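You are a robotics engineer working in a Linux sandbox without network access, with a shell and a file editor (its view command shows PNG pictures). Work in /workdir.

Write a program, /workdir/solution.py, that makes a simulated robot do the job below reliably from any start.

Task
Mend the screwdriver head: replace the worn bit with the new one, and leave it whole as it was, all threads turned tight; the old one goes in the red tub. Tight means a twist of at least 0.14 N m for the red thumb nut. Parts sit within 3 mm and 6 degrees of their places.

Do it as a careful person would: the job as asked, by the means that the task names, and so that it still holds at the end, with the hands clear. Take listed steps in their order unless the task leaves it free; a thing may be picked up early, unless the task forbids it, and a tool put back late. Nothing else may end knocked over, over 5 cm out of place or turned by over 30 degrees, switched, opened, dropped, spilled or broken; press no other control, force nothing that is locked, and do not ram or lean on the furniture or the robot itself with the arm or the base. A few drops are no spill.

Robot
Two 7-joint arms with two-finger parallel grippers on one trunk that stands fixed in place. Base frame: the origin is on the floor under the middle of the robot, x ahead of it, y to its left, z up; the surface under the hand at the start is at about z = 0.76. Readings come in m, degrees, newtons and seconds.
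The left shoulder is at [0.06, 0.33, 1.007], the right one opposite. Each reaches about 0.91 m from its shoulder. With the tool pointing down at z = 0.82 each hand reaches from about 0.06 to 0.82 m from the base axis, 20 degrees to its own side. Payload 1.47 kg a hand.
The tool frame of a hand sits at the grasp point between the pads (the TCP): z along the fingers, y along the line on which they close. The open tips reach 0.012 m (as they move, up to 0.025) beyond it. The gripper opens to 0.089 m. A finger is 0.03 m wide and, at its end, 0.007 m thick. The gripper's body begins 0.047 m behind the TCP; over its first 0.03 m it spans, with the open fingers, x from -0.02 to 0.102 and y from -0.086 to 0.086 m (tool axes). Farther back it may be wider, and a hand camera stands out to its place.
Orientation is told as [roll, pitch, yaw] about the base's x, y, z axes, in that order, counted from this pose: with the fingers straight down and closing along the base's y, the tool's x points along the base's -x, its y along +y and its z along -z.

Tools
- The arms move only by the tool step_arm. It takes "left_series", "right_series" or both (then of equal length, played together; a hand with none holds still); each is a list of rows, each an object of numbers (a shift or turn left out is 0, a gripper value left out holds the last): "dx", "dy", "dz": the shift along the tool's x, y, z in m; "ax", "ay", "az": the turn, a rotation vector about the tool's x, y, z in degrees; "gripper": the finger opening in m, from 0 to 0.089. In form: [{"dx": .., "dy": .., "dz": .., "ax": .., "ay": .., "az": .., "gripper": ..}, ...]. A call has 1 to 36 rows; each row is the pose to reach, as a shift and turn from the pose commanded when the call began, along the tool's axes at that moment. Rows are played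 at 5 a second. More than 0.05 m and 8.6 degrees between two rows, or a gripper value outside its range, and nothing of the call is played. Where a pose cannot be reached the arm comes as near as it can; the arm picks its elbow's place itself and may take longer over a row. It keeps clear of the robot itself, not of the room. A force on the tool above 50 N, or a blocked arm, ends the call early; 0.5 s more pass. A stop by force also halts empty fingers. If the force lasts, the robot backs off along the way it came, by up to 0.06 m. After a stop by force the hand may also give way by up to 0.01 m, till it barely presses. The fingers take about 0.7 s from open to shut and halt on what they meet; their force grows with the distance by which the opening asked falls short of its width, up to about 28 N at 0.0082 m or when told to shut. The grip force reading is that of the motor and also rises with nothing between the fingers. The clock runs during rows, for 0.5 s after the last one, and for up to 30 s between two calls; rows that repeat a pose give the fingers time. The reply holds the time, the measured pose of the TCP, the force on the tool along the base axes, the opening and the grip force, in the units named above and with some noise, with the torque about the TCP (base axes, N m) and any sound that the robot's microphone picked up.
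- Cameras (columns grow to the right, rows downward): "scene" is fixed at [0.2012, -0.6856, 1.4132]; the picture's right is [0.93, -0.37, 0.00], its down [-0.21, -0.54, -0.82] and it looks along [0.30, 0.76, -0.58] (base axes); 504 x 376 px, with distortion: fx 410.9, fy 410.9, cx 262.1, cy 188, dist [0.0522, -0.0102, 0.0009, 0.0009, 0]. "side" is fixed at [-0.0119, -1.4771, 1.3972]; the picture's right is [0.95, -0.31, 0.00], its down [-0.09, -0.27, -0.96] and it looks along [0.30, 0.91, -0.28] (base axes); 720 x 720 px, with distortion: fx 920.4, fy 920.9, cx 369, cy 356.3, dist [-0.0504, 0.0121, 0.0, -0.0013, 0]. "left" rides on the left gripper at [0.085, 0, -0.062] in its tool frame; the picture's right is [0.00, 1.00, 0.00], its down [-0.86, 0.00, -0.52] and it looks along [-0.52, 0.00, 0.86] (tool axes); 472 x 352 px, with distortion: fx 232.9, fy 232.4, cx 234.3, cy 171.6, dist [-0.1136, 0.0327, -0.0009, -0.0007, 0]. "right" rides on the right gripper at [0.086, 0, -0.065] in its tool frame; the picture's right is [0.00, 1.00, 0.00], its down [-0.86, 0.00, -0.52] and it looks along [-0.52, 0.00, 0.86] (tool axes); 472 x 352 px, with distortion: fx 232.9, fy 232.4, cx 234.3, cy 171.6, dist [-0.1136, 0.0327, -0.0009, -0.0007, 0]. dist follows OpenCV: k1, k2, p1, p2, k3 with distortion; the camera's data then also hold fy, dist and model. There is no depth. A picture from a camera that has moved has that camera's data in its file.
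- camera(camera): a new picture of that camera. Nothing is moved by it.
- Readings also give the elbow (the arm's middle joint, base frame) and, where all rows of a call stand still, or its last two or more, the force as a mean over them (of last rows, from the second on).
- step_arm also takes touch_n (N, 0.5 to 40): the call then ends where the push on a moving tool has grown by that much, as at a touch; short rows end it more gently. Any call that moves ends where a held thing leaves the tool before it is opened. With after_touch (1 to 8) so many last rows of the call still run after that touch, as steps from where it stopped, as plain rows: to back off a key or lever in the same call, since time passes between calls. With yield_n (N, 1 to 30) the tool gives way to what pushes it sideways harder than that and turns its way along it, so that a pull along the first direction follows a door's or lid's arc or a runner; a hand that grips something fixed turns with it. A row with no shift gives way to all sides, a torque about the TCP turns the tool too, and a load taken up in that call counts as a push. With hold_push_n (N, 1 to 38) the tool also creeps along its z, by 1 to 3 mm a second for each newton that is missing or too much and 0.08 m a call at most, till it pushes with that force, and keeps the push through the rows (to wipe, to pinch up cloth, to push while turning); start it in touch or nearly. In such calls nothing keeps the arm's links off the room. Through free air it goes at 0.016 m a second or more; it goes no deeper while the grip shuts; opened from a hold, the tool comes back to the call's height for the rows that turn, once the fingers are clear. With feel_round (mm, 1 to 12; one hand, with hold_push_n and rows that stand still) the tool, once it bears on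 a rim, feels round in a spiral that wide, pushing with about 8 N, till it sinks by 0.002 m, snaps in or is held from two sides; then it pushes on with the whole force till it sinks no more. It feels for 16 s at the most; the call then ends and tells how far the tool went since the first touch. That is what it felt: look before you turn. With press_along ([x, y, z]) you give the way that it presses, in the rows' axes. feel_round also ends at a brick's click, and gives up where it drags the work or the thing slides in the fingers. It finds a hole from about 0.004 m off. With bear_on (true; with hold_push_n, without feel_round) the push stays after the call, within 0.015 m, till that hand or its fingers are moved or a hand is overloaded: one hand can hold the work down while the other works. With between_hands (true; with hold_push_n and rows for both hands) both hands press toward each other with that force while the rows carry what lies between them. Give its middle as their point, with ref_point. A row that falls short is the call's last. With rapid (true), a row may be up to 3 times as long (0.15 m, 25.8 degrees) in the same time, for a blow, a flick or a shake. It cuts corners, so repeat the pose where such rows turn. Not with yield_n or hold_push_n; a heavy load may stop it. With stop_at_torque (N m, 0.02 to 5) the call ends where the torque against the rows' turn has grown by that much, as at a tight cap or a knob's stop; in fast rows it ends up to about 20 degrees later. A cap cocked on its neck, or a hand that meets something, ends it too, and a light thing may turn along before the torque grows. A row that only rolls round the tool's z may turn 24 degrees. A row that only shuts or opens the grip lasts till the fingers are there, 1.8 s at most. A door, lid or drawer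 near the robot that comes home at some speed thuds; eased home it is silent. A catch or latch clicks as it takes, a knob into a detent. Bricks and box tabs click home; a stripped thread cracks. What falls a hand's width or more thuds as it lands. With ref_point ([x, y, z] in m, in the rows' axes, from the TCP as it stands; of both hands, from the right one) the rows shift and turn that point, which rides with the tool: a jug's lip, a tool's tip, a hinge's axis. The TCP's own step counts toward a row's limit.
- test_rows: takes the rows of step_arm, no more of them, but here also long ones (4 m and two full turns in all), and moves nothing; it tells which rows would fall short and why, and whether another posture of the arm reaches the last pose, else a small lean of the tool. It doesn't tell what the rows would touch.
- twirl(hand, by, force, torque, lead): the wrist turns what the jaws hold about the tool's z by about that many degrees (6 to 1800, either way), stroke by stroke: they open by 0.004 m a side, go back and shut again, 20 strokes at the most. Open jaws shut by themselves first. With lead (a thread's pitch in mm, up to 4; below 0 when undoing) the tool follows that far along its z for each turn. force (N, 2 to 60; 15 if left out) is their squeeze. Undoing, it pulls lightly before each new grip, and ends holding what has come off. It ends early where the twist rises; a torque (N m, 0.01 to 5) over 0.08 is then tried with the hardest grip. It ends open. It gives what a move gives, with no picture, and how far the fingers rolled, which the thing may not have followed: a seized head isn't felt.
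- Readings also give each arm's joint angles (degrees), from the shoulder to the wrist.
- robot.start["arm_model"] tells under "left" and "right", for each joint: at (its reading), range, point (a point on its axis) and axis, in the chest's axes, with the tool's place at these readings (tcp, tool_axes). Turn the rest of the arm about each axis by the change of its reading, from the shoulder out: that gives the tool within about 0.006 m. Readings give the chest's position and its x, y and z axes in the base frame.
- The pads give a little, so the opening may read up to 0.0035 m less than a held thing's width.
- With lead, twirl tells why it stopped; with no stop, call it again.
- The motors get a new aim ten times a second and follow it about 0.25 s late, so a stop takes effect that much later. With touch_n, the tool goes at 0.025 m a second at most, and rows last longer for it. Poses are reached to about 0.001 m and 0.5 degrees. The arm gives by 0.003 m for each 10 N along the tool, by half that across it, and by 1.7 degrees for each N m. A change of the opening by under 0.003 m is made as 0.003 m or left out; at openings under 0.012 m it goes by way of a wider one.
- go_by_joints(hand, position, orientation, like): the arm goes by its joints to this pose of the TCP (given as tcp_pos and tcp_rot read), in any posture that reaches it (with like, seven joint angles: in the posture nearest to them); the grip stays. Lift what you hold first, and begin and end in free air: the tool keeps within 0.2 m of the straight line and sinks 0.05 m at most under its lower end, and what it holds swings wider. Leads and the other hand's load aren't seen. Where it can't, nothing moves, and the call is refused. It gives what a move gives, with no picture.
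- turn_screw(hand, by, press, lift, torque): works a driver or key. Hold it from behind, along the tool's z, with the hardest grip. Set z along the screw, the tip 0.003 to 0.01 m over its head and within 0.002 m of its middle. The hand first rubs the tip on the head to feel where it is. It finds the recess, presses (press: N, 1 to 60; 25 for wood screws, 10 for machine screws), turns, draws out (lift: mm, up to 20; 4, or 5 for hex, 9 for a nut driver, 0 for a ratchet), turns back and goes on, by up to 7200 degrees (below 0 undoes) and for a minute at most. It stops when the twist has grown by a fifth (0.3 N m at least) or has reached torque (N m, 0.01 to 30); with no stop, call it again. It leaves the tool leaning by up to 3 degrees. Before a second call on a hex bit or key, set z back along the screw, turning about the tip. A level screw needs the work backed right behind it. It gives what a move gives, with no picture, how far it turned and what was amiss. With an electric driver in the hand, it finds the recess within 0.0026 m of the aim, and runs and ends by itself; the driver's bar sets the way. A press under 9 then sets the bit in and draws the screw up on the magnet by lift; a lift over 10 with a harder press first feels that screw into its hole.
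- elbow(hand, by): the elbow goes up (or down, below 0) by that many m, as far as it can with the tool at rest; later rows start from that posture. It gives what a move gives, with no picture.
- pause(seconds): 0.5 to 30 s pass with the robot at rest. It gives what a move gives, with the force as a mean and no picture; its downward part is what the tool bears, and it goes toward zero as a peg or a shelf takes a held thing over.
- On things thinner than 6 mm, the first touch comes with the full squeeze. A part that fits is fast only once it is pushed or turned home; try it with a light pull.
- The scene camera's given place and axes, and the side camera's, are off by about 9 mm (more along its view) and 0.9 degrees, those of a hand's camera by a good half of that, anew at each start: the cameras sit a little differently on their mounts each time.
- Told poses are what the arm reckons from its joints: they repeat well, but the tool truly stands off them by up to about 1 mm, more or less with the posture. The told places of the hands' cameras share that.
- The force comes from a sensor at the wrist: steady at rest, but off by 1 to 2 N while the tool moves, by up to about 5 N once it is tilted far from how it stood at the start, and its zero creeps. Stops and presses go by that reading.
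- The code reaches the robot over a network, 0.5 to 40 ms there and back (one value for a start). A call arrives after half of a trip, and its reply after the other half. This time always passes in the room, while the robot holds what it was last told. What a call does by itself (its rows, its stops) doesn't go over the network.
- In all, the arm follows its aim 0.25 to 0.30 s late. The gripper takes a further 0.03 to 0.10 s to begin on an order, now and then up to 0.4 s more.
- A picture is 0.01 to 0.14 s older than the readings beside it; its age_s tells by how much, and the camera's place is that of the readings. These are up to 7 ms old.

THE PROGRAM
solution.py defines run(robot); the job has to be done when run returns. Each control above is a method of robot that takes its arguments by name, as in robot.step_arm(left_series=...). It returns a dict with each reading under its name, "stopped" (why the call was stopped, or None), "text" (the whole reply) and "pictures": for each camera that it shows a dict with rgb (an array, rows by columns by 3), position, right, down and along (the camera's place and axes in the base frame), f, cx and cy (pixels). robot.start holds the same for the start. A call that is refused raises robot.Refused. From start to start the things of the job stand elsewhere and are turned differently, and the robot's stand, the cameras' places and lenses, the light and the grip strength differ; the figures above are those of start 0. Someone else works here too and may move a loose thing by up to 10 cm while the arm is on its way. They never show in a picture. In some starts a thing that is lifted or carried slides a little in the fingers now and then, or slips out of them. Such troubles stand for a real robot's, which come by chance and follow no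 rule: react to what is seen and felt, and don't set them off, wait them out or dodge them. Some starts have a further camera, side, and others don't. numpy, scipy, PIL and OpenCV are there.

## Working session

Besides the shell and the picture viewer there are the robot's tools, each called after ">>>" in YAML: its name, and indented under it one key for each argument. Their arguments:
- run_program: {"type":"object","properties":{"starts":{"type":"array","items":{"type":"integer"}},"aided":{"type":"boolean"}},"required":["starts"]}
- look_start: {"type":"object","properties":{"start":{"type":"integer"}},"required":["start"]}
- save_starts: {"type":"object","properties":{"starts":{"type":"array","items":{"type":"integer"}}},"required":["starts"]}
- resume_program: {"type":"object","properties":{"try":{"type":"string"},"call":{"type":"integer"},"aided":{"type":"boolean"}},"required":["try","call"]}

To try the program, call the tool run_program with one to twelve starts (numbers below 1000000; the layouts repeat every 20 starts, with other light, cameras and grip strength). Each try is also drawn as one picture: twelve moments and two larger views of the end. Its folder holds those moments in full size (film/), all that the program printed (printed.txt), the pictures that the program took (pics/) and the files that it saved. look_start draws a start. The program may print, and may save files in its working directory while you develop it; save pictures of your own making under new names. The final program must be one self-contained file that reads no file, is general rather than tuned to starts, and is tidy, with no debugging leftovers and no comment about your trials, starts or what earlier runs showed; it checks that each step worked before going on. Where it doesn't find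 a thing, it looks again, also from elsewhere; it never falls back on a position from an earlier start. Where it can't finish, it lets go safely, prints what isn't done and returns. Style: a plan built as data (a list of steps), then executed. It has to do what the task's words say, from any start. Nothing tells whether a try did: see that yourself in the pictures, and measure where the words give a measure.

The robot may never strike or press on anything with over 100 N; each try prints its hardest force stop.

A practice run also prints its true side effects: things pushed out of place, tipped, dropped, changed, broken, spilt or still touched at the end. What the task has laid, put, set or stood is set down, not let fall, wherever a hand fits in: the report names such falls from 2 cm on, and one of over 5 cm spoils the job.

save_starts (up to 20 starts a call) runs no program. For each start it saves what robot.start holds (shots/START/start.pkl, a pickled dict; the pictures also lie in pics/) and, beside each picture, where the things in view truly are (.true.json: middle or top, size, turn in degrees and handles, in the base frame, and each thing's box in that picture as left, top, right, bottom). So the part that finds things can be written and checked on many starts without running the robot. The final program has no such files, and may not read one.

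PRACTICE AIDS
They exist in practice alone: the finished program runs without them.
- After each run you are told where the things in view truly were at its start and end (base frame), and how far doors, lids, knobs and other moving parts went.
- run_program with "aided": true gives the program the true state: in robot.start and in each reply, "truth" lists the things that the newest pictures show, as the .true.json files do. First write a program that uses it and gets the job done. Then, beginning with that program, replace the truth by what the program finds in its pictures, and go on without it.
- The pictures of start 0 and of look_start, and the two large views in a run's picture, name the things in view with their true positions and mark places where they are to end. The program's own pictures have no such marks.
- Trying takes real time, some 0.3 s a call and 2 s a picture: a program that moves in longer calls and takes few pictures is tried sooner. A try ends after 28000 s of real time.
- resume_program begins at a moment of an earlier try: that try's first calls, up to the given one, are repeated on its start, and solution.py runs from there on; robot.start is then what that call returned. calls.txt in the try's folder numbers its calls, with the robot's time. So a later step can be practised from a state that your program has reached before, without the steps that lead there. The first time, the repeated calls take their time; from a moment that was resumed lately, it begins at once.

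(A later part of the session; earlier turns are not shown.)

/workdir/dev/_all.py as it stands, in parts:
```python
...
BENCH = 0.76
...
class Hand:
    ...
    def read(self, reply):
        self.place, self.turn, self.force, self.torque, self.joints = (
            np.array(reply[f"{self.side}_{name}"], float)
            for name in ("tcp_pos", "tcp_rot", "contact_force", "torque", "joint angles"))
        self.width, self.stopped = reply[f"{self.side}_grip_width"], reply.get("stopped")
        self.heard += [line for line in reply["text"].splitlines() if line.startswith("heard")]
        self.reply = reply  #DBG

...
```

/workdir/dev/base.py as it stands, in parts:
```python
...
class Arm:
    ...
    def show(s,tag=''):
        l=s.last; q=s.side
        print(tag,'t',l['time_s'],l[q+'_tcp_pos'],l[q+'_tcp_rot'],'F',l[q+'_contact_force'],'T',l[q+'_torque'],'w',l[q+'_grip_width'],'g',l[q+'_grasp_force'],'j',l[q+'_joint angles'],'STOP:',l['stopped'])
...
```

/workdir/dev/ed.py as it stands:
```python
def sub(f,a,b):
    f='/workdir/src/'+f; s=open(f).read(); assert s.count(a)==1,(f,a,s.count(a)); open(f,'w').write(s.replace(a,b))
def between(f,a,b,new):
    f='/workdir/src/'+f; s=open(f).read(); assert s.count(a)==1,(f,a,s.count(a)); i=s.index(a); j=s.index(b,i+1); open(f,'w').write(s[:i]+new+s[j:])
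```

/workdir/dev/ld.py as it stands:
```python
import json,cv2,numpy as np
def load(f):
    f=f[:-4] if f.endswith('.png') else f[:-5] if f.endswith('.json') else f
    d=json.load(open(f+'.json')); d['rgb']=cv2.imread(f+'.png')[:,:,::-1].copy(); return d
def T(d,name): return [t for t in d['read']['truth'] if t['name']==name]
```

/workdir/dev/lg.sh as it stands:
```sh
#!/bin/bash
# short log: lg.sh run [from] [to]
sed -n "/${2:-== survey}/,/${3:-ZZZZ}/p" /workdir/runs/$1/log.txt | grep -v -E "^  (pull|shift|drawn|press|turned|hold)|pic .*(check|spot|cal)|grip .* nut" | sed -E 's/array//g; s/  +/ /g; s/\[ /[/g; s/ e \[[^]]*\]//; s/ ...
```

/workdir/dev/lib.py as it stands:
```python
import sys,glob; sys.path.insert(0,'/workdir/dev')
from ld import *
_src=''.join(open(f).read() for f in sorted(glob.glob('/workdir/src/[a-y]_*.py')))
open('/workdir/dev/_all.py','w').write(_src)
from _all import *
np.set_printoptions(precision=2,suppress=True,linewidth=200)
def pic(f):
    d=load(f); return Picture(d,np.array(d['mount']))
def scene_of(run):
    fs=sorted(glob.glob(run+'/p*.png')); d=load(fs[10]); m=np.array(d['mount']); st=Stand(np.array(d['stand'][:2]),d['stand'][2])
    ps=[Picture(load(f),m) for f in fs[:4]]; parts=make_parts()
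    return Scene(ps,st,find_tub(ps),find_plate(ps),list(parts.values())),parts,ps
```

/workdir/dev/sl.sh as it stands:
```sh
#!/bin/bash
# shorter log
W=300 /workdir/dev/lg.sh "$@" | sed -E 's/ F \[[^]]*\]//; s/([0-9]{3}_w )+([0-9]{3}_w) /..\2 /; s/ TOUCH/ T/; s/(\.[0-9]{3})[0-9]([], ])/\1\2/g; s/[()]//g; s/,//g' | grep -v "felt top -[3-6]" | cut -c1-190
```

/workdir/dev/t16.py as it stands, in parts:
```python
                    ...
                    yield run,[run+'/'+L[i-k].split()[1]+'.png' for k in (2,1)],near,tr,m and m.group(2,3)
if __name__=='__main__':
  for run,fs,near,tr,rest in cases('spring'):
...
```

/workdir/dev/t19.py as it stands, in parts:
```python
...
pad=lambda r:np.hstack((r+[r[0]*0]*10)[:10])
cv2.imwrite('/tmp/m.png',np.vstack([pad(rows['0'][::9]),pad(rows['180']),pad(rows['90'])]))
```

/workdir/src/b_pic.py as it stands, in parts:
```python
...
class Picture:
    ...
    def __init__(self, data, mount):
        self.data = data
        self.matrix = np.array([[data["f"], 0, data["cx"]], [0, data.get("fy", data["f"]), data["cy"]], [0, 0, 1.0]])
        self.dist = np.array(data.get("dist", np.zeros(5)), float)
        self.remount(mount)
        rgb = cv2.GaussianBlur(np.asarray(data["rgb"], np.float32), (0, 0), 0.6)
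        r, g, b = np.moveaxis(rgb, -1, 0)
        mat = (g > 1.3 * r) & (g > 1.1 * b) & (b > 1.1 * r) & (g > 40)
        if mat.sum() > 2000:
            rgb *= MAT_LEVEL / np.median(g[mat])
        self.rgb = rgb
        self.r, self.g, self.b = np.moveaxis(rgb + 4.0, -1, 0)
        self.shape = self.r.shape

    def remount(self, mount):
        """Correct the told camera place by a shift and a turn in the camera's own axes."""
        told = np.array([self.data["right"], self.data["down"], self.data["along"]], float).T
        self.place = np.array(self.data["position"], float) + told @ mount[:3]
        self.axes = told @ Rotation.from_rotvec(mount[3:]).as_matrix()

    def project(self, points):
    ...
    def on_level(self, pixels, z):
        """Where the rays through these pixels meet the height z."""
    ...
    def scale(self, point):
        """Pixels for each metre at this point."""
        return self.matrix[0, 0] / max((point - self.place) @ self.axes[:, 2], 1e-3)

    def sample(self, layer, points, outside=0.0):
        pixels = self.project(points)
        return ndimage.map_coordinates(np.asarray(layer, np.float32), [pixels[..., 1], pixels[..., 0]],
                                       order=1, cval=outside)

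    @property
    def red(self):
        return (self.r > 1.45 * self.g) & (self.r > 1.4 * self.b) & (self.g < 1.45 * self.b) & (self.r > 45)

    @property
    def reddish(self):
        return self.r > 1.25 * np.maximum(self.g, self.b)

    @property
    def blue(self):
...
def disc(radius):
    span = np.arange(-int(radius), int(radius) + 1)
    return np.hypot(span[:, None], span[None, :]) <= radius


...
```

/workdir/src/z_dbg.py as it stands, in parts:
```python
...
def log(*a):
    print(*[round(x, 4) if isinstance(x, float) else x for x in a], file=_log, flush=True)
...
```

```bash
cd /workdir; for r in 46 48 49 41; do echo "### $r"; dev/sl.sh 027_start$r | grep -B4 -A14 "slipped" | sed -E 's/[0-9]{3}_c //g' | grep -v "pull\|grip" | cut -c1-170 | head -19; done; grep -h "slipped" runs/027_*/log.txt runs/026_*/log.txt runs/019_*/log.txt runs/021_*/log.txt| cut -c1-260
```

```text
### 46
== survey t0 [58.6 -26.9 -20.9 117.9 -9.2 87.5 -140.1]
..004_w stand [0.578 -0.036] 251.392 mount [-0.000 0.005 -0.004 0.001 -0.004 0.004]
tub [0.556 0.138] 95.192542552948 plate [0.576 -0.320]
== take_off first nut t39 [56.2 26.1 -35.9 84. 15.4 75.1 124.1]
 TROUBLE the part slipped in the fingers t137 [0.470 -0.093 0.989] [0.0 0.2 -0.9] w 0.0 heard: thud 
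..028_w  seen first nut at [0.585 -0.051] -> None true [0.592 0.0 0.891] -109.0 0
..034_w  seen first nut at [0.591 -0.076] -> None true [0.592 0.0 0.891] -109.0 0
..039_w  TROUBLE the first nut is nowhere to be seen t242 [0.347 -0.441 1.000] [-0.2 31.3 84.3] w 0.0887
..054_w  seen first nut at [0.59 -0.052] -> None true [0.592 0.0 0.891] -109.0 0
..060_w  seen first nut at [0.592 -0.074] -> None true [0.592 0.0 0.891] -109.0 0
..066_w  TROUBLE the first nut is nowhere to be seen t354 [0.348 -0.441 1.000] [0.2 31.0 84.5] w 0.0887
..085_w  seen first nut at [0.592 -0.075] -> None true [0.592 0.0 0.891] -109.0 0
..091_w  TROUBLE the first nut is nowhere to be seen t453 [0.348 -0.441 1.000] [0.0 31.2 84.6] w 0.0887
..110_w  seen first nut at [0.592 -0.073] -> None true [0.592 0.0 0.891] -109.0 0
..116_w  TROUBLE the first nut is nowhere to be seen t553 [0.348 -0.441 0.999] [0.0 30.9 84.4] w 0.0887
..136_w  seen first nut at [0.591 -0.076] -> None true [0.592 0.0 0.891] -109.0 0
..142_w  TROUBLE the first nut is nowhere to be seen t657 [0.348 -0.441 1.000] [0.1 31.5 84.6] w 0.0887
..161_w  seen first nut at [0.592 -0.073] -> None true [0.592 0.0 0.891] -109.0 0
..167_w  TROUBLE the first nut is nowhere to be seen t755 [0.347 -0.441 1.000] [-0.3 31.1 84.0] w 0.0887
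### 48
025_w == fit new bit t405 [18.5 13.3 12.9 101. 31.2 62.5 -91.5]
 seen new bit at [0.434 -0.450] -> [0.434 -0.450 0.8 ] [0. 0. 1.] 0.0 0.0 true [0.435 -0.45 0.8] -73.0 0
 TROUBLE the part slipped in the fingers t437 [0.421 -0.099 0.989] [-0.2 0.2 134.2] w 0.0 heard: thud 
..031_w  seen new bit at [0.801 0.002 ] -> [] true [0.385 -0.124 0.779] -97.0 92
032_w  seen new bit at [0.738 0.069] -> [] true [0.385 -0.124 0.779] -97.0 92
..038_w  seen new bit at [0.410 -0.076] -> None true [0.385 -0.124 0.779] -97.0 92
041_w  seen new bit at [0.671 0.175] -> [] true [0.385 -0.124 0.779] -97.0 92
..047_w  seen new bit at [0.401 -0.094] -> None true [0.385 -0.124 0.779] -97.0 92
..053_w  TROUBLE the new bit is nowhere to be seen t535 [0.529 -0.441 0.999] [-0.1 30.9 97.3] w 0.0887
..057_w  seen new bit at [0.802 0.001] -> [] true [0.385 -0.124 0.779] -97.0 92
..061_w  seen new bit at [0.407 -0.089] -> None true [0.385 -0.124 0.779] -97.0 92
..067_w  seen new bit at [0.733 0.115] -> [] true [0.385 -0.124 0.779] -97.0 92
 seen new bit at [0.671 0.173] -> [] true [0.385 -0.124 0.779] -97.0 92
..077_w  TROUBLE the new bit is nowhere to be seen t635 [0.529 -0.442 1.000] [-0.2 31.1 97.3] w 0.0887
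079_w  seen new bit at [0.736 0.103] -> [] true [0.385 -0.124 0.779] -97.0 92
..081_w  seen new bit at [0.361 -0.121] -> None true [0.385 -0.124 0.779] -97.0 92
084_w  seen new bit at [0.801 0.002 ] -> [] true [0.385 -0.124 0.779] -97.0 92
### 49
 down barrel 0.1 t306 [0.384 0.084 0.802] [0.1 0.0 -53.0] w 0.024 T
== take_off spring t310 [33.4 10.6 20.3 100.9 -4. 69. -72.2]
 TROUBLE the part slipped in the fingers t336 [0.606 -0.388 0.990] [0.2 0.2 -141.3] w 0.0 heard: thud 
022_w  seen spring at [0.633 -0.273] -> None true None None None
..027_w  seen spring at [0.778 -0.332] -> [] true [0.505 -0.445 0.767] 67.0 90
 seen spring at [0.727 -0.425] -> [] true [0.505 -0.445 0.767] 67.0 90
 seen spring at [0.775 -0.283] -> [] true [0.505 -0.445 0.767] 67.0 90
028_w  seen spring at [0.464 -0.181 ] -> None true [0.505 -0.445 0.767] 67.0 90
 seen spring at [0.495 -0.194] -> None true [0.505 -0.445 0.767] 67.0 90
033_w  seen spring at [0.417 -0.447] -> None true [0.505 -0.445 0.767] 67.0 90
036_w  seen spring at [0.484 -0.334] -> None true [0.505 -0.445 0.767] 67.0 90
 seen spring at [0.683 -0.411] -> [] true [0.505 -0.445 0.767] 67.0 90
 seen spring at [0.612 -0.206] -> None true None None None
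041_w  seen spring at [0.775 -0.064] -> [] true None None None
042_w  seen spring at [0.705 -0.066] -> [] true None None None
043_w  seen spring at [0.372 0.062] -> None true None None None
046_w  seen spring at [0.479 0.161 ] -> None true None None None
### 41
 down collar 0.0 t346 [0.471 -0.000 0.787] [0.1 0.0 -96.5] w 0.018 T
== scrap worn bit t350 [27.1 10.2 12.7 101. -2.6 69. -43. ]
 TROUBLE the part slipped in the fingers t370 [0.507 0.044 0.997] [0.0 24.6 -86.0] w 0.0 heard: thud 
028_w  seen worn bit at [0.494 -0.057] -> [0.494 -0.059 0.763] [-0.29 -0.96 0. ] 0.0 0.71 true [0.496 -0.061 0.763] 166.0 92
 fallen -0.6 t407 [0.497 -0.049 0.784] [-0.1 -0.1 -107.0] w 0.0184
031_w  in tub -11.0 t422 [0.468 0.163 0.793] [0.1 25.0 -105.0] w 0.0059
032_w == fit new bit t427 [9.6 20.2 27.5 94.3 24.1 61.5 -85.9]
 seen new bit at [0.512 -0.377] -> [0.512 -0.377 0.8 ] [0. 0. 1.] 0.0 0.0 true [0.514 -0.379 0.8] -91.0 0
 sunk new bit 0.1 t465 [0.566 -0.206 0.874] [0.0 0.1 -116.8] w 0.004 T
 felt top -0.5 t472 [0.566 -0.206 0.916] [0.1 0.1 -116.8] w 0.0 T
== fit collar t472 [-20.9 15.4 37.6 109.9 -10.9 58.1 -41.7]
 seen collar at [0.471 -0.001 ] -> [0.471 -0.000 0.771 ] [0. 0. 1.] 0.0 0.92 true [0.473 -0.001 0.771] -97.0 0
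 sunk collar 6.8 t509 [0.566 -0.206 0.865] [0.0 0.1 -116.2] w 0.018 T
  TROUBLE the part slipped in the fingers t370 [0.5075, 0.0448, 0.9979] [0.0, 24.6, -86.0] e [-0.0, -0.1, -1.0] F [0.1, 0.0, 0.0] Tz 0.01 w 0.0 heard: thud stopped in row 17: the held thing left the tool; the commanded pose is now the measured one
  TROUBLE the part slipped in the fingers t137 [0.4701, -0.0934, 0.9899] [0.0, 0.2, -0.9] e [-1.2, 0.6, -0.1] F [-0.5, 0.4, 0.0] Tz -0.02 w 0.0 heard: thud stopped in row 5: the held thing left the tool; the commanded pose is now the measured one
  TROUBLE the part slipped in the fingers t437 [0.4216, -0.0996, 0.9896] [-0.2, 0.2, 134.2] e [0.3, 0.1, -0.4] F [0.1, -1.1, 0.0] Tz 0.0 w 0.0 heard: thud stopped in row 10: the held thing left the tool; the commanded pose is now the measured one
  TROUBLE the part slipped in the fingers t336 [0.6067, -0.3882, 0.9901] [0.2, 0.2, -141.3] e [0.7, -0.2, 0.1] F [0.0, 0.1, 0.6] Tz -0.01 w 0.0 heard: thud stopped in row 9: the held thing left the tool; the commanded pose is now the measured one
  TROUBLE the part slipped in the fingers t133 [0.3241, -0.1304, 0.7992] [0.0, 0.2, 7.1] e [0.1, -0.5, 0.1] F [0.1, 0.5, 0.3] Tz 0.01 w 0.0 stopped in row 7: the held thing left the tool; the commanded pose is now the measured one
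  TROUBLE the part slipped in the fingers t549 [0.3251, 0.1499, 0.8219] [0.1, 0.0, -59.1] e [0.4, 0.8, 1.9] F [-0.6, -1.2, 2.9] Tz 0.0 w 0.0031
  TROUBLE the part slipped in the fingers t186 [0.5919, 0.0011, 0.9392] [0.1, -0.2, 6.9] e [0.2, 0.6, 3.6] F [0.2, 0.1, 0.4] Tz 0.0 w 0.0 stopped in row 10: the held thing left the tool; the commanded pose is now the measured one
  TROUBLE the part slipped in the fingers t616 [0.4664, -0.1843, 0.9322] [0.0, -0.1, -40.4] e [0.6, -0.1, -0.5] F [0.6, -0.2, 0.4] Tz -0.01 w 0.0 stopped in row 4: the held thing left the tool; the commanded pose is now the measured one
  TROUBLE the part slipped in the fingers t375 [0.5352, 0.1334, 0.9983] [0.1, 27.2, -74.5] e [0.1, -0.1, -1.1] F [0.2, -0.3, -0.1] Tz 0.01 w 0.0 heard: thud stopped in row 15: the held thing left the tool; the commanded pose is now the measured one
  TROUBLE the part slipped in the fingers t286 [0.6152, 0.0015, 0.9433] [0.1, -0.2, -76.2] e [0.1, 0.5, 0.3] F [0.8, -0.3, 0.2] Tz -0.02 w 0.0 stopped in row 11: the held thing left the tool; the commanded pose is now the measured one
  TROUBLE the part slipped in the fingers t603 [0.3845, 0.0499, 0.9905] [0.1, 0.0, -89.9] e [0.3, -0.6, 0.5] F [0.8, -0.5, 0.1] Tz -0.01 w 0.0 heard: thud stopped in row 5: the held thing left the tool; the commanded pose is now the measured one
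  TROUBLE the part slipped in the fingers t825 [0.588, -0.0039, 0.9896] [0.1, -0.2, -75.0] e [-0.7, -0.1, -0.4] F [0.3, -0.7, -0.1] Tz -0.01 w 0.0 heard: thud stopped in row 6: the held thing left the tool; the commanded pose is now the measured one
  TROUBLE the part slipped in the fingers t660 [0.3212, -0.4357, 0.914] [0.2, 0.1, -81.6] e [-0.1, -0.3, -0.0] F [-0.4, 0.1, 0.1] Tz 0.02 w 0.0 heard: thud stopped in row 7: the held thing left the tool; the commanded pose is now the measured one
  TROUBLE the part slipped in the fingers t720 [0.4652, -0.4392, 0.8205] [-0.2, 0.0, -75.1] e [0.0, -0.3, 0.5] F [0.1, -0.4, -0.2] Tz -0.02 w 0.0101
```

```bash
cd /workdir/dev && cat > t23.py <<'E'
from lib import *
# crops round a true place in those pictures that show it largest
def crops(run,tr,first,n=6,half=0.06,size=200):
    out=[]
    for f in sorted(glob.glob('/workdir/runs/%s/p*.png'%run))[first:first+45]:
        p=pic(f); u,v=p.project(tr); s=p.scale(np.array(tr))
        if 10<u<462 and 5<v<215 and s<5000: out.append((s,f,u,v))
    out.sort(reverse=True); ims=[]
    for s,f,u,v in out[:n]:
        k=size/2/(half*s); M=np.array([[k,0,size/2-k*u],[0,k,size/2-k*v]])
        im=cv2.warpAffine(cv2.imread(f),M,(size,size),flags=cv2.INTER_CUBIC); cv2.putText(im,f.split('/')[-1][:-4],(3,14),0,0.5,(0,255,255),1); ims.append(im)
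    return np.hstack((ims+[ims[0]*0]*n)[:n])
if __name__=='__main__':
    cv2.imwrite('/tmp/m.png',np.vstack([crops('027_start48',[0.385,-0.124,0.779],28),crops('027_start49',[0.505,-0.445,0.767],21)]))
E
python3 t23.py
```

```text
(no output)
```

View /tmp/m.png

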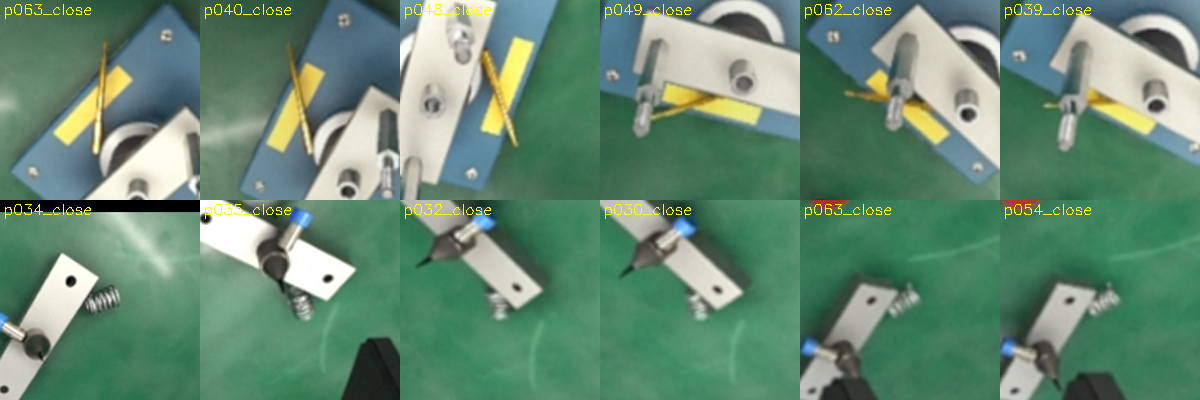

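```bash
cd /workdir/dev && python3 - <<'E'
from ed import *
sub('b_pic.py','''        self.shape = self.r.shape
''','''        self.shape = self.r.shape
        self.known, self.new = np.zeros((2, *self.shape), bool)
''')
sub('b_pic.py','''    @property
    def red(self):''','''    def cover(self, bodies):
        """Mark where known things show, each given by points round it."""
        mask = np.zeros(self.shape, np.uint8)
        for points in bodies:
            cv2.fillConvexPoly(mask, cv2.convexHull(self.project(points).clip(-3000, 3000).round().astype(np.int32)), 1)
        self.known = ndimage.binary_dilation(mask, disc(2))

    def compare(self, earlier):
        """Mark what an earlier picture from the same place does not show."""
        source = earlier.project(self.on_level(np.dstack(np.indices(self.shape)[::-1]), BENCH)).astype(np.float32)
        before = cv2.remap(earlier.rgb, source, None, cv2.INTER_LINEAR, borderMode=cv2.BORDER_REPLICATE)
        gain = (100 * (self.rgb.sum(-1) + 30) / (before.sum(-1) + 30)).clip(0, 255).astype(np.uint8)
        before *= cv2.medianBlur(gain, 101)[..., None] / 100
        change = np.maximum(self.rgb - cv2.dilate(before, None), cv2.erode(before, None) - self.rgb) - 0.12 * before
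        self.new = ndimage.binary_closing((change.max(-1) > 10) & ~self.green, disc(2))

    @property
    def red(self):''')
E
cat > t24.py <<'E'
from lib import *
import time
def pairs(run):
    fs=sorted(glob.glob('/workdir/runs/%s/p*.png'%run)); ds=[json.load(open(f[:-4]+'.json')) for f in fs]; out=[]
    for j in range(len(fs)):
        for i in range(j):
            if np.linalg.norm(np.array(ds[i]['position'])-ds[j]['position'])<0.004 and np.linalg.norm(np.array(ds[i]['right'])-ds[j]['right'])<0.03 and fs[i][-8:]==fs[j][-8:] and fs[j][-8:-4] in('wide','_cal'):
                out.append((fs[i],fs[j])); break
    return out
import json
for run in sys.argv[1:]:
    print(run,[(a[-13:-9].strip('/p'),b[-13:-9].strip('/p')) for a,b in pairs(run)][:40])
E
python3 t24.py 027_start48 026_start6 020_start13 020_start14 020_start15 020_start16 025_start3 025_start7
```

```text
027_start48 [('024', '025'), ('030', '056'), ('031', '057'), ('032', '058'), ('033', '059'), ('034', '060'), ('035', '061'), ('036', '064'), ('037', '065'), ('038', '066'), ('042', '068'), ('043', '069'), ('044', '070'), ('045', '071'), ('046', '072'), ('047', '073'), ('050', '074'), ('051', '075'), ('052', '076'), ('053', '077'), ('037', '080'), ('033', '081'), ('031', '084'), ('036', '085'), ('032', '086'), ('030', '087'), ('035', '088'), ('034', '089'), ('038', '090'), ('051', '094'), ('045', '095'), ('043', '096'), ('050', '097'), ('044', '098'), ('042', '099'), ('047', '100'), ('046', '101'), ('053', '102'), ('052', '103'), ('030', '106')]
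026_start6 [('00', '01'), ('00', '01'), ('00', '01'), ('00', '02'), ('00', '02'), ('01', '02')]
020_start13 [('026', '065'), ('032', '066'), ('025', '067'), ('028', '068'), ('029', '069'), ('027', '070'), ('040', '071'), ('035', '072'), ('042', '077'), ('041', '078'), ('047', '080'), ('053', '081'), ('044', '084'), ('051', '085'), ('052', '086'), ('050', '089'), ('057', '090'), ('054', '091'), ('059', '094'), ('058', '095'), ('00', '11'), ('00', '11'), ('01', '12'), ('040', '123'), ('035', '124'), ('032', '125'), ('028', '126'), ('042', '127'), ('041', '128'), ('026', '129'), ('132', '133'), ('029', '137'), ('026', '138'), ('027', '139'), ('025', '140'), ('032', '141'), ('028', '142'), ('040', '143'), ('035', '144'), ('042', '145')]
020_start14 [('056', '072'), ('060', '073'), ('055', '074'), ('059', '075'), ('048', '076'), ('081', '082'), ('047', '086'), ('041', '087'), ('054', '088'), ('048', '089'), ('053', '092'), ('044', '093'), ('056', '094'), ('055', '097'), ('060', '098'), ('059', '099'), ('064', '101'), ('062', '102'), ('067', '103'), ('065', '104'), ('066', '105'), ('063', '106'), ('048', '116'), ('056', '117'), ('044', '118'), ('055', '119'), ('047', '120'), ('041', '121'), ('060', '122'), ('059', '125'), ('054', '126'), ('053', '127'), ('065', '129'), ('107', '130'), ('063', '131'), ('108', '132'), ('064', '133'), ('062', '134'), ('109', '135'), ('110', '136')]
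020_start15 [('029', '058'), ('030', '065'), ('050', '102'), ('045', '107'), ('055', '108'), ('048', '109'), ('029', '110'), ('040', '113'), ('030', '116'), ('047', '121'), ('046', '122'), ('049', '123'), ('083', '127'), ('074', '128'), ('086', '131'), ('079', '132'), ('087', '137'), ('069', '140'), ('090', '145'), ('039', '150'), ('040', '153'), ('045', '154'), ('046', '155'), ('047', '156'), ('048', '157'), ('049', '160'), ('050', '161'), ('055', '164'), ('029', '165'), ('030', '166'), ('068', '169'), ('069', '170'), ('074', '171'), ('077', '172'), ('078', '173'), ('079', '174'), ('082', '175'), ('083', '176'), ('086', '177'), ('087', '178')]
020_start16 [('017', '035'), ('013', '036'), ('019', '037'), ('015', '038'), ('014', '039'), ('016', '040'), ('018', '041'), ('020', '042'), ('021', '043'), ('022', '044'), ('028', '046'), ('024', '047'), ('030', '048'), ('026', '049'), ('025', '050'), ('027', '051'), ('029', '052'), ('031', '053'), ('032', '054'), ('033', '055'), ('012', '057'), ('013', '060'), ('014', '061'), ('015', '062'), ('016', '063'), ('017', '064'), ('018', '065'), ('019', '066'), ('020', '067'), ('021', '068'), ('022', '069'), ('023', '070'), ('024', '071'), ('025', '072'), ('026', '073'), ('027', '074'), ('028', '075'), ('029', '076'), ('030', '077'), ('031', '078')]
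025_start3 [('021', '043')]
025_start7 [('020', '045'), ('020', '052'), ('023', '053'), ('024', '054'), ('025', '055'), ('026', '056'), ('027', '057'), ('028', '058'), ('029', '059'), ('030', '060'), ('031', '061'), ('032', '062'), ('033', '063'), ('034', '064'), ('035', '065'), ('036', '066'), ('037', '067'), ('038', '068'), ('039', '069'), ('040', '070'), ('041', '071'), ('042', '072'), ('043', '073')]
```

```bash
cd /workdir/dev && cat > t25.py <<'E'
from lib import *
import time
def F(run,n): return glob.glob('/workdir/runs/%s/p%03d_*.png'%(run,n))[0]
def over(p,mask,col=(255,0,255)):
    im=p.rgb.clip(0,255).astype(np.uint8)[:,:,::-1].copy(); im[ndimage.binary_dilation(mask)&~mask]=col; return im
if __name__=='__main__':
  ims=[]
  for run,a,b in (('026_start6',5,17),('026_start6',7,19),('020_start13',26,65),('020_start13',28,126),('020_start14',56,117),('020_start15',50,161),('020_start15',29,110),('020_start14',47,120),('027_start48',30,106)):
    p,q=pic(F(run,a)),pic(F(run,b)); p.remount(np.array(load(F(run,b))['mount'])); t=time.time(); q.compare(p); print(round(time.time()-t,2),end=' ')
    ims.append(over(q,q.new)[:260])
  cv2.imwrite('/tmp/m.png',np.vstack([np.hstack(ims[i:i+3]) for i in (0,3,6)]))
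E
python3 t25.py
```

```text
0.09 0.08 0.11 0.08 0.09 0.08 0.08 0.08 0.09 
```

View /tmp/m.png

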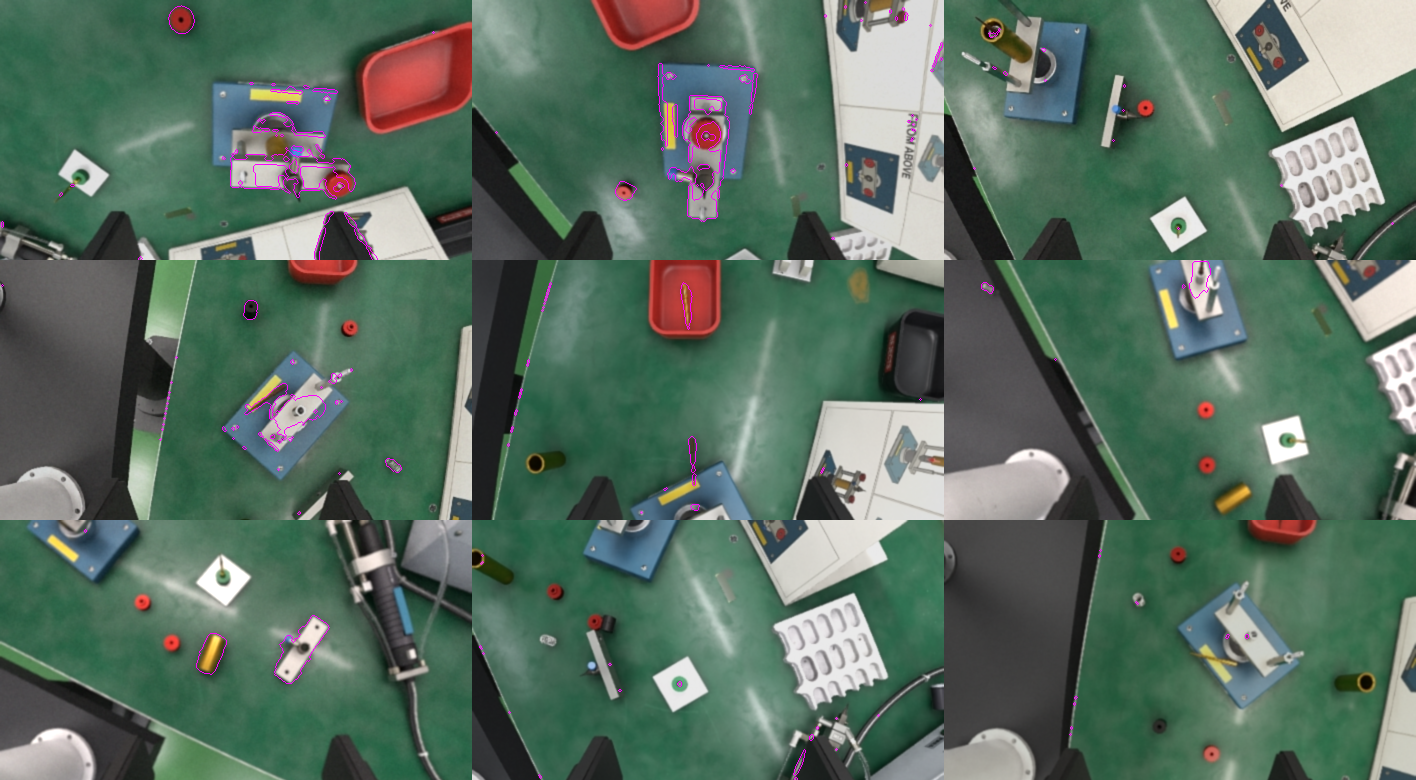

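```bash
cd /workdir && python3 - <<'E'
import re,glob,numpy as np,collections
R=collections.defaultdict(list)
for f in sorted(glob.glob('/workdir/runs/0[12][0-9]_*/log.txt')):
    if int(f.split('/')[-2][:3]) in (25,26): continue
    L=open(f).read().split('\n'); step=None
    for i,l in enumerate(L):
        if l.startswith('=='): step=' '.join(l.split(' t')[0].split()[2:]) if not l.startswith('== take') else re.search(r'take_off (.*?) t\d',l).group(1)
        if 'TROUBLE the part slipped' in l:
            pos=np.array(eval(re.search(r't\d+ (\[.*?\])',l).group(1))); land=None
            if pos[2]<0.9: continue
            for m in L[i+1:]:
                if m.startswith('==') or 'slipped' in m: break
                g=re.search(r'seen .* -> \(array\(\[(.*?)\]\), array\(\[(.*?)\]',m)
                if g: land=np.array(g.group(1).split(','),float); ax=float(g.group(2).split(',')[2]); break
            R[step.split()[-1]].append('%d%s'%(100*np.linalg.norm(land[:2]-pos[:2]),'U' if ax>0.5 else 'L') if land is not None else '?'+f.split('/')[-2].replace('_start','/'))
for k,v in R.items(): print(k,*v)
E
cat src/c_stand.py | head -60
```

```text
yoke 0U ?020/13 ?020/14 31U 7U ?021/33 1U 4U 0U
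bit 9L 47U 47U 48U 4L ?020/16 20L 15L 16L 10L ?027/48
nut 5U 9U 14U 10U 5L 1U ?020/16 ?020/16 7U 1U ?024/16 1U 1U 0U ?027/46
barrel 0U 1U 5L ?020/16 ?021/12 7U 18L 4L
spring 1L 2U ?020/15 5U 13U 6U ?027/49
collar 10U ?020/14 ?020/15 1U 4L 2U 1U 3L 6L

# ---------------------------------------------------------------- the service stand

STUD_OUT, STUD_TOP, BASE_TOP = 0.04, 0.8985, 0.776
SCREWS = [(x * 0.062, y * 0.042, 0.7775) for x in (-1, 1) for y in (-1, 1)]
MARK = (0.0, -0.043, BASE_TOP)


@dataclass
class Stand:
    """Its x runs through the two studs; the yellow mark lies toward its -y."""
    middle: np.ndarray
    yaw: float

    def point(self, x, y, z):
        x, y, z = (np.asarray(v, float)[..., None] for v in np.broadcast_arrays(x, y, z))
        return at(self.middle, 0) + x * heading(self.yaw) + y * heading(self.yaw + 90) + z * UP


def find_stand(pictures):
    """The stand's blue base; which way round it lies is left open."""
    found = []
    for picture in pictures:
        for blob in blobs(ndimage.binary_closing(picture.blue, disc(3)), 1200):
            middle, length, width, yaw = rectangle(picture.on_level(blob, BASE_TOP - 0.002))
            misfit = abs(length - 0.15) + abs(width - 0.11)
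            if misfit < 0.02:
                found.append((misfit + 0.03 * apart(middle, picture.place), Stand(middle, yaw)))
    return min(found, key=lambda f: f[0])[1] if found else None


def pale_dot(picture, ground, contrast, point, radius, search):
    """The middle pixel of a small pale dot that a coloured ground surrounds, near where a point shows."""
    guess, scale = picture.project(point), picture.scale(point)
    found = []
    around = cv2.morphologyEx(contrast, cv2.MORPH_CLOSE, disc(radius * scale + 3).astype(np.uint8))
    for blob in blobs(ndimage.binary_fill_holes(ground) & (contrast < 0.55 * around), 2):
        off = np.linalg.norm(blob.mean(0) - guess)
        if off < search * scale and 0.25 < len(blob) / (np.pi * (radius * scale) ** 2) < 2.5:
            found.append((off, *blob.mean(0)))
    if not found:
        return None
    middle = np.array(min(found)[1:])
    rows, columns = np.indices(picture.shape)
    for _ in range(2):
        reach = np.hypot(columns - middle[0], rows - middle[1]) - radius * scale
        inner, ring = reach < 1.5, (reach >= 1.5) & (reach < 3)
        level = np.median(contrast[ring])
        weight = np.clip((level - contrast[inner]) / level - 0.15, 0, 0.55)
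        middle = np.array([columns[inner], rows[inner]]) @ weight / max(weight.sum(), 1e-6)
    return middle


def stand_marks(picture, stand, search):
    """The screw heads and stud ends that a picture shows, as (picture, spot on the stand, pixel)."""
    redness = (picture.r - picture.g) / (picture.r + picture.g)
    blueness = (picture.b - picture.r) / (picture.b + picture.r)
    marks = [((x, 0, STUD_TOP), picture.red, redness, 0.0025) for x in (-STUD_OUT, STUD_OUT)]
    marks += [(spot, picture.blue, blueness, 0.004) for spot in SCREWS]
    pixels = [pale_dot(picture, ground, contrast, stand.point(*spot), radius, search) for spot, ground, contrast, radius in marks]
```

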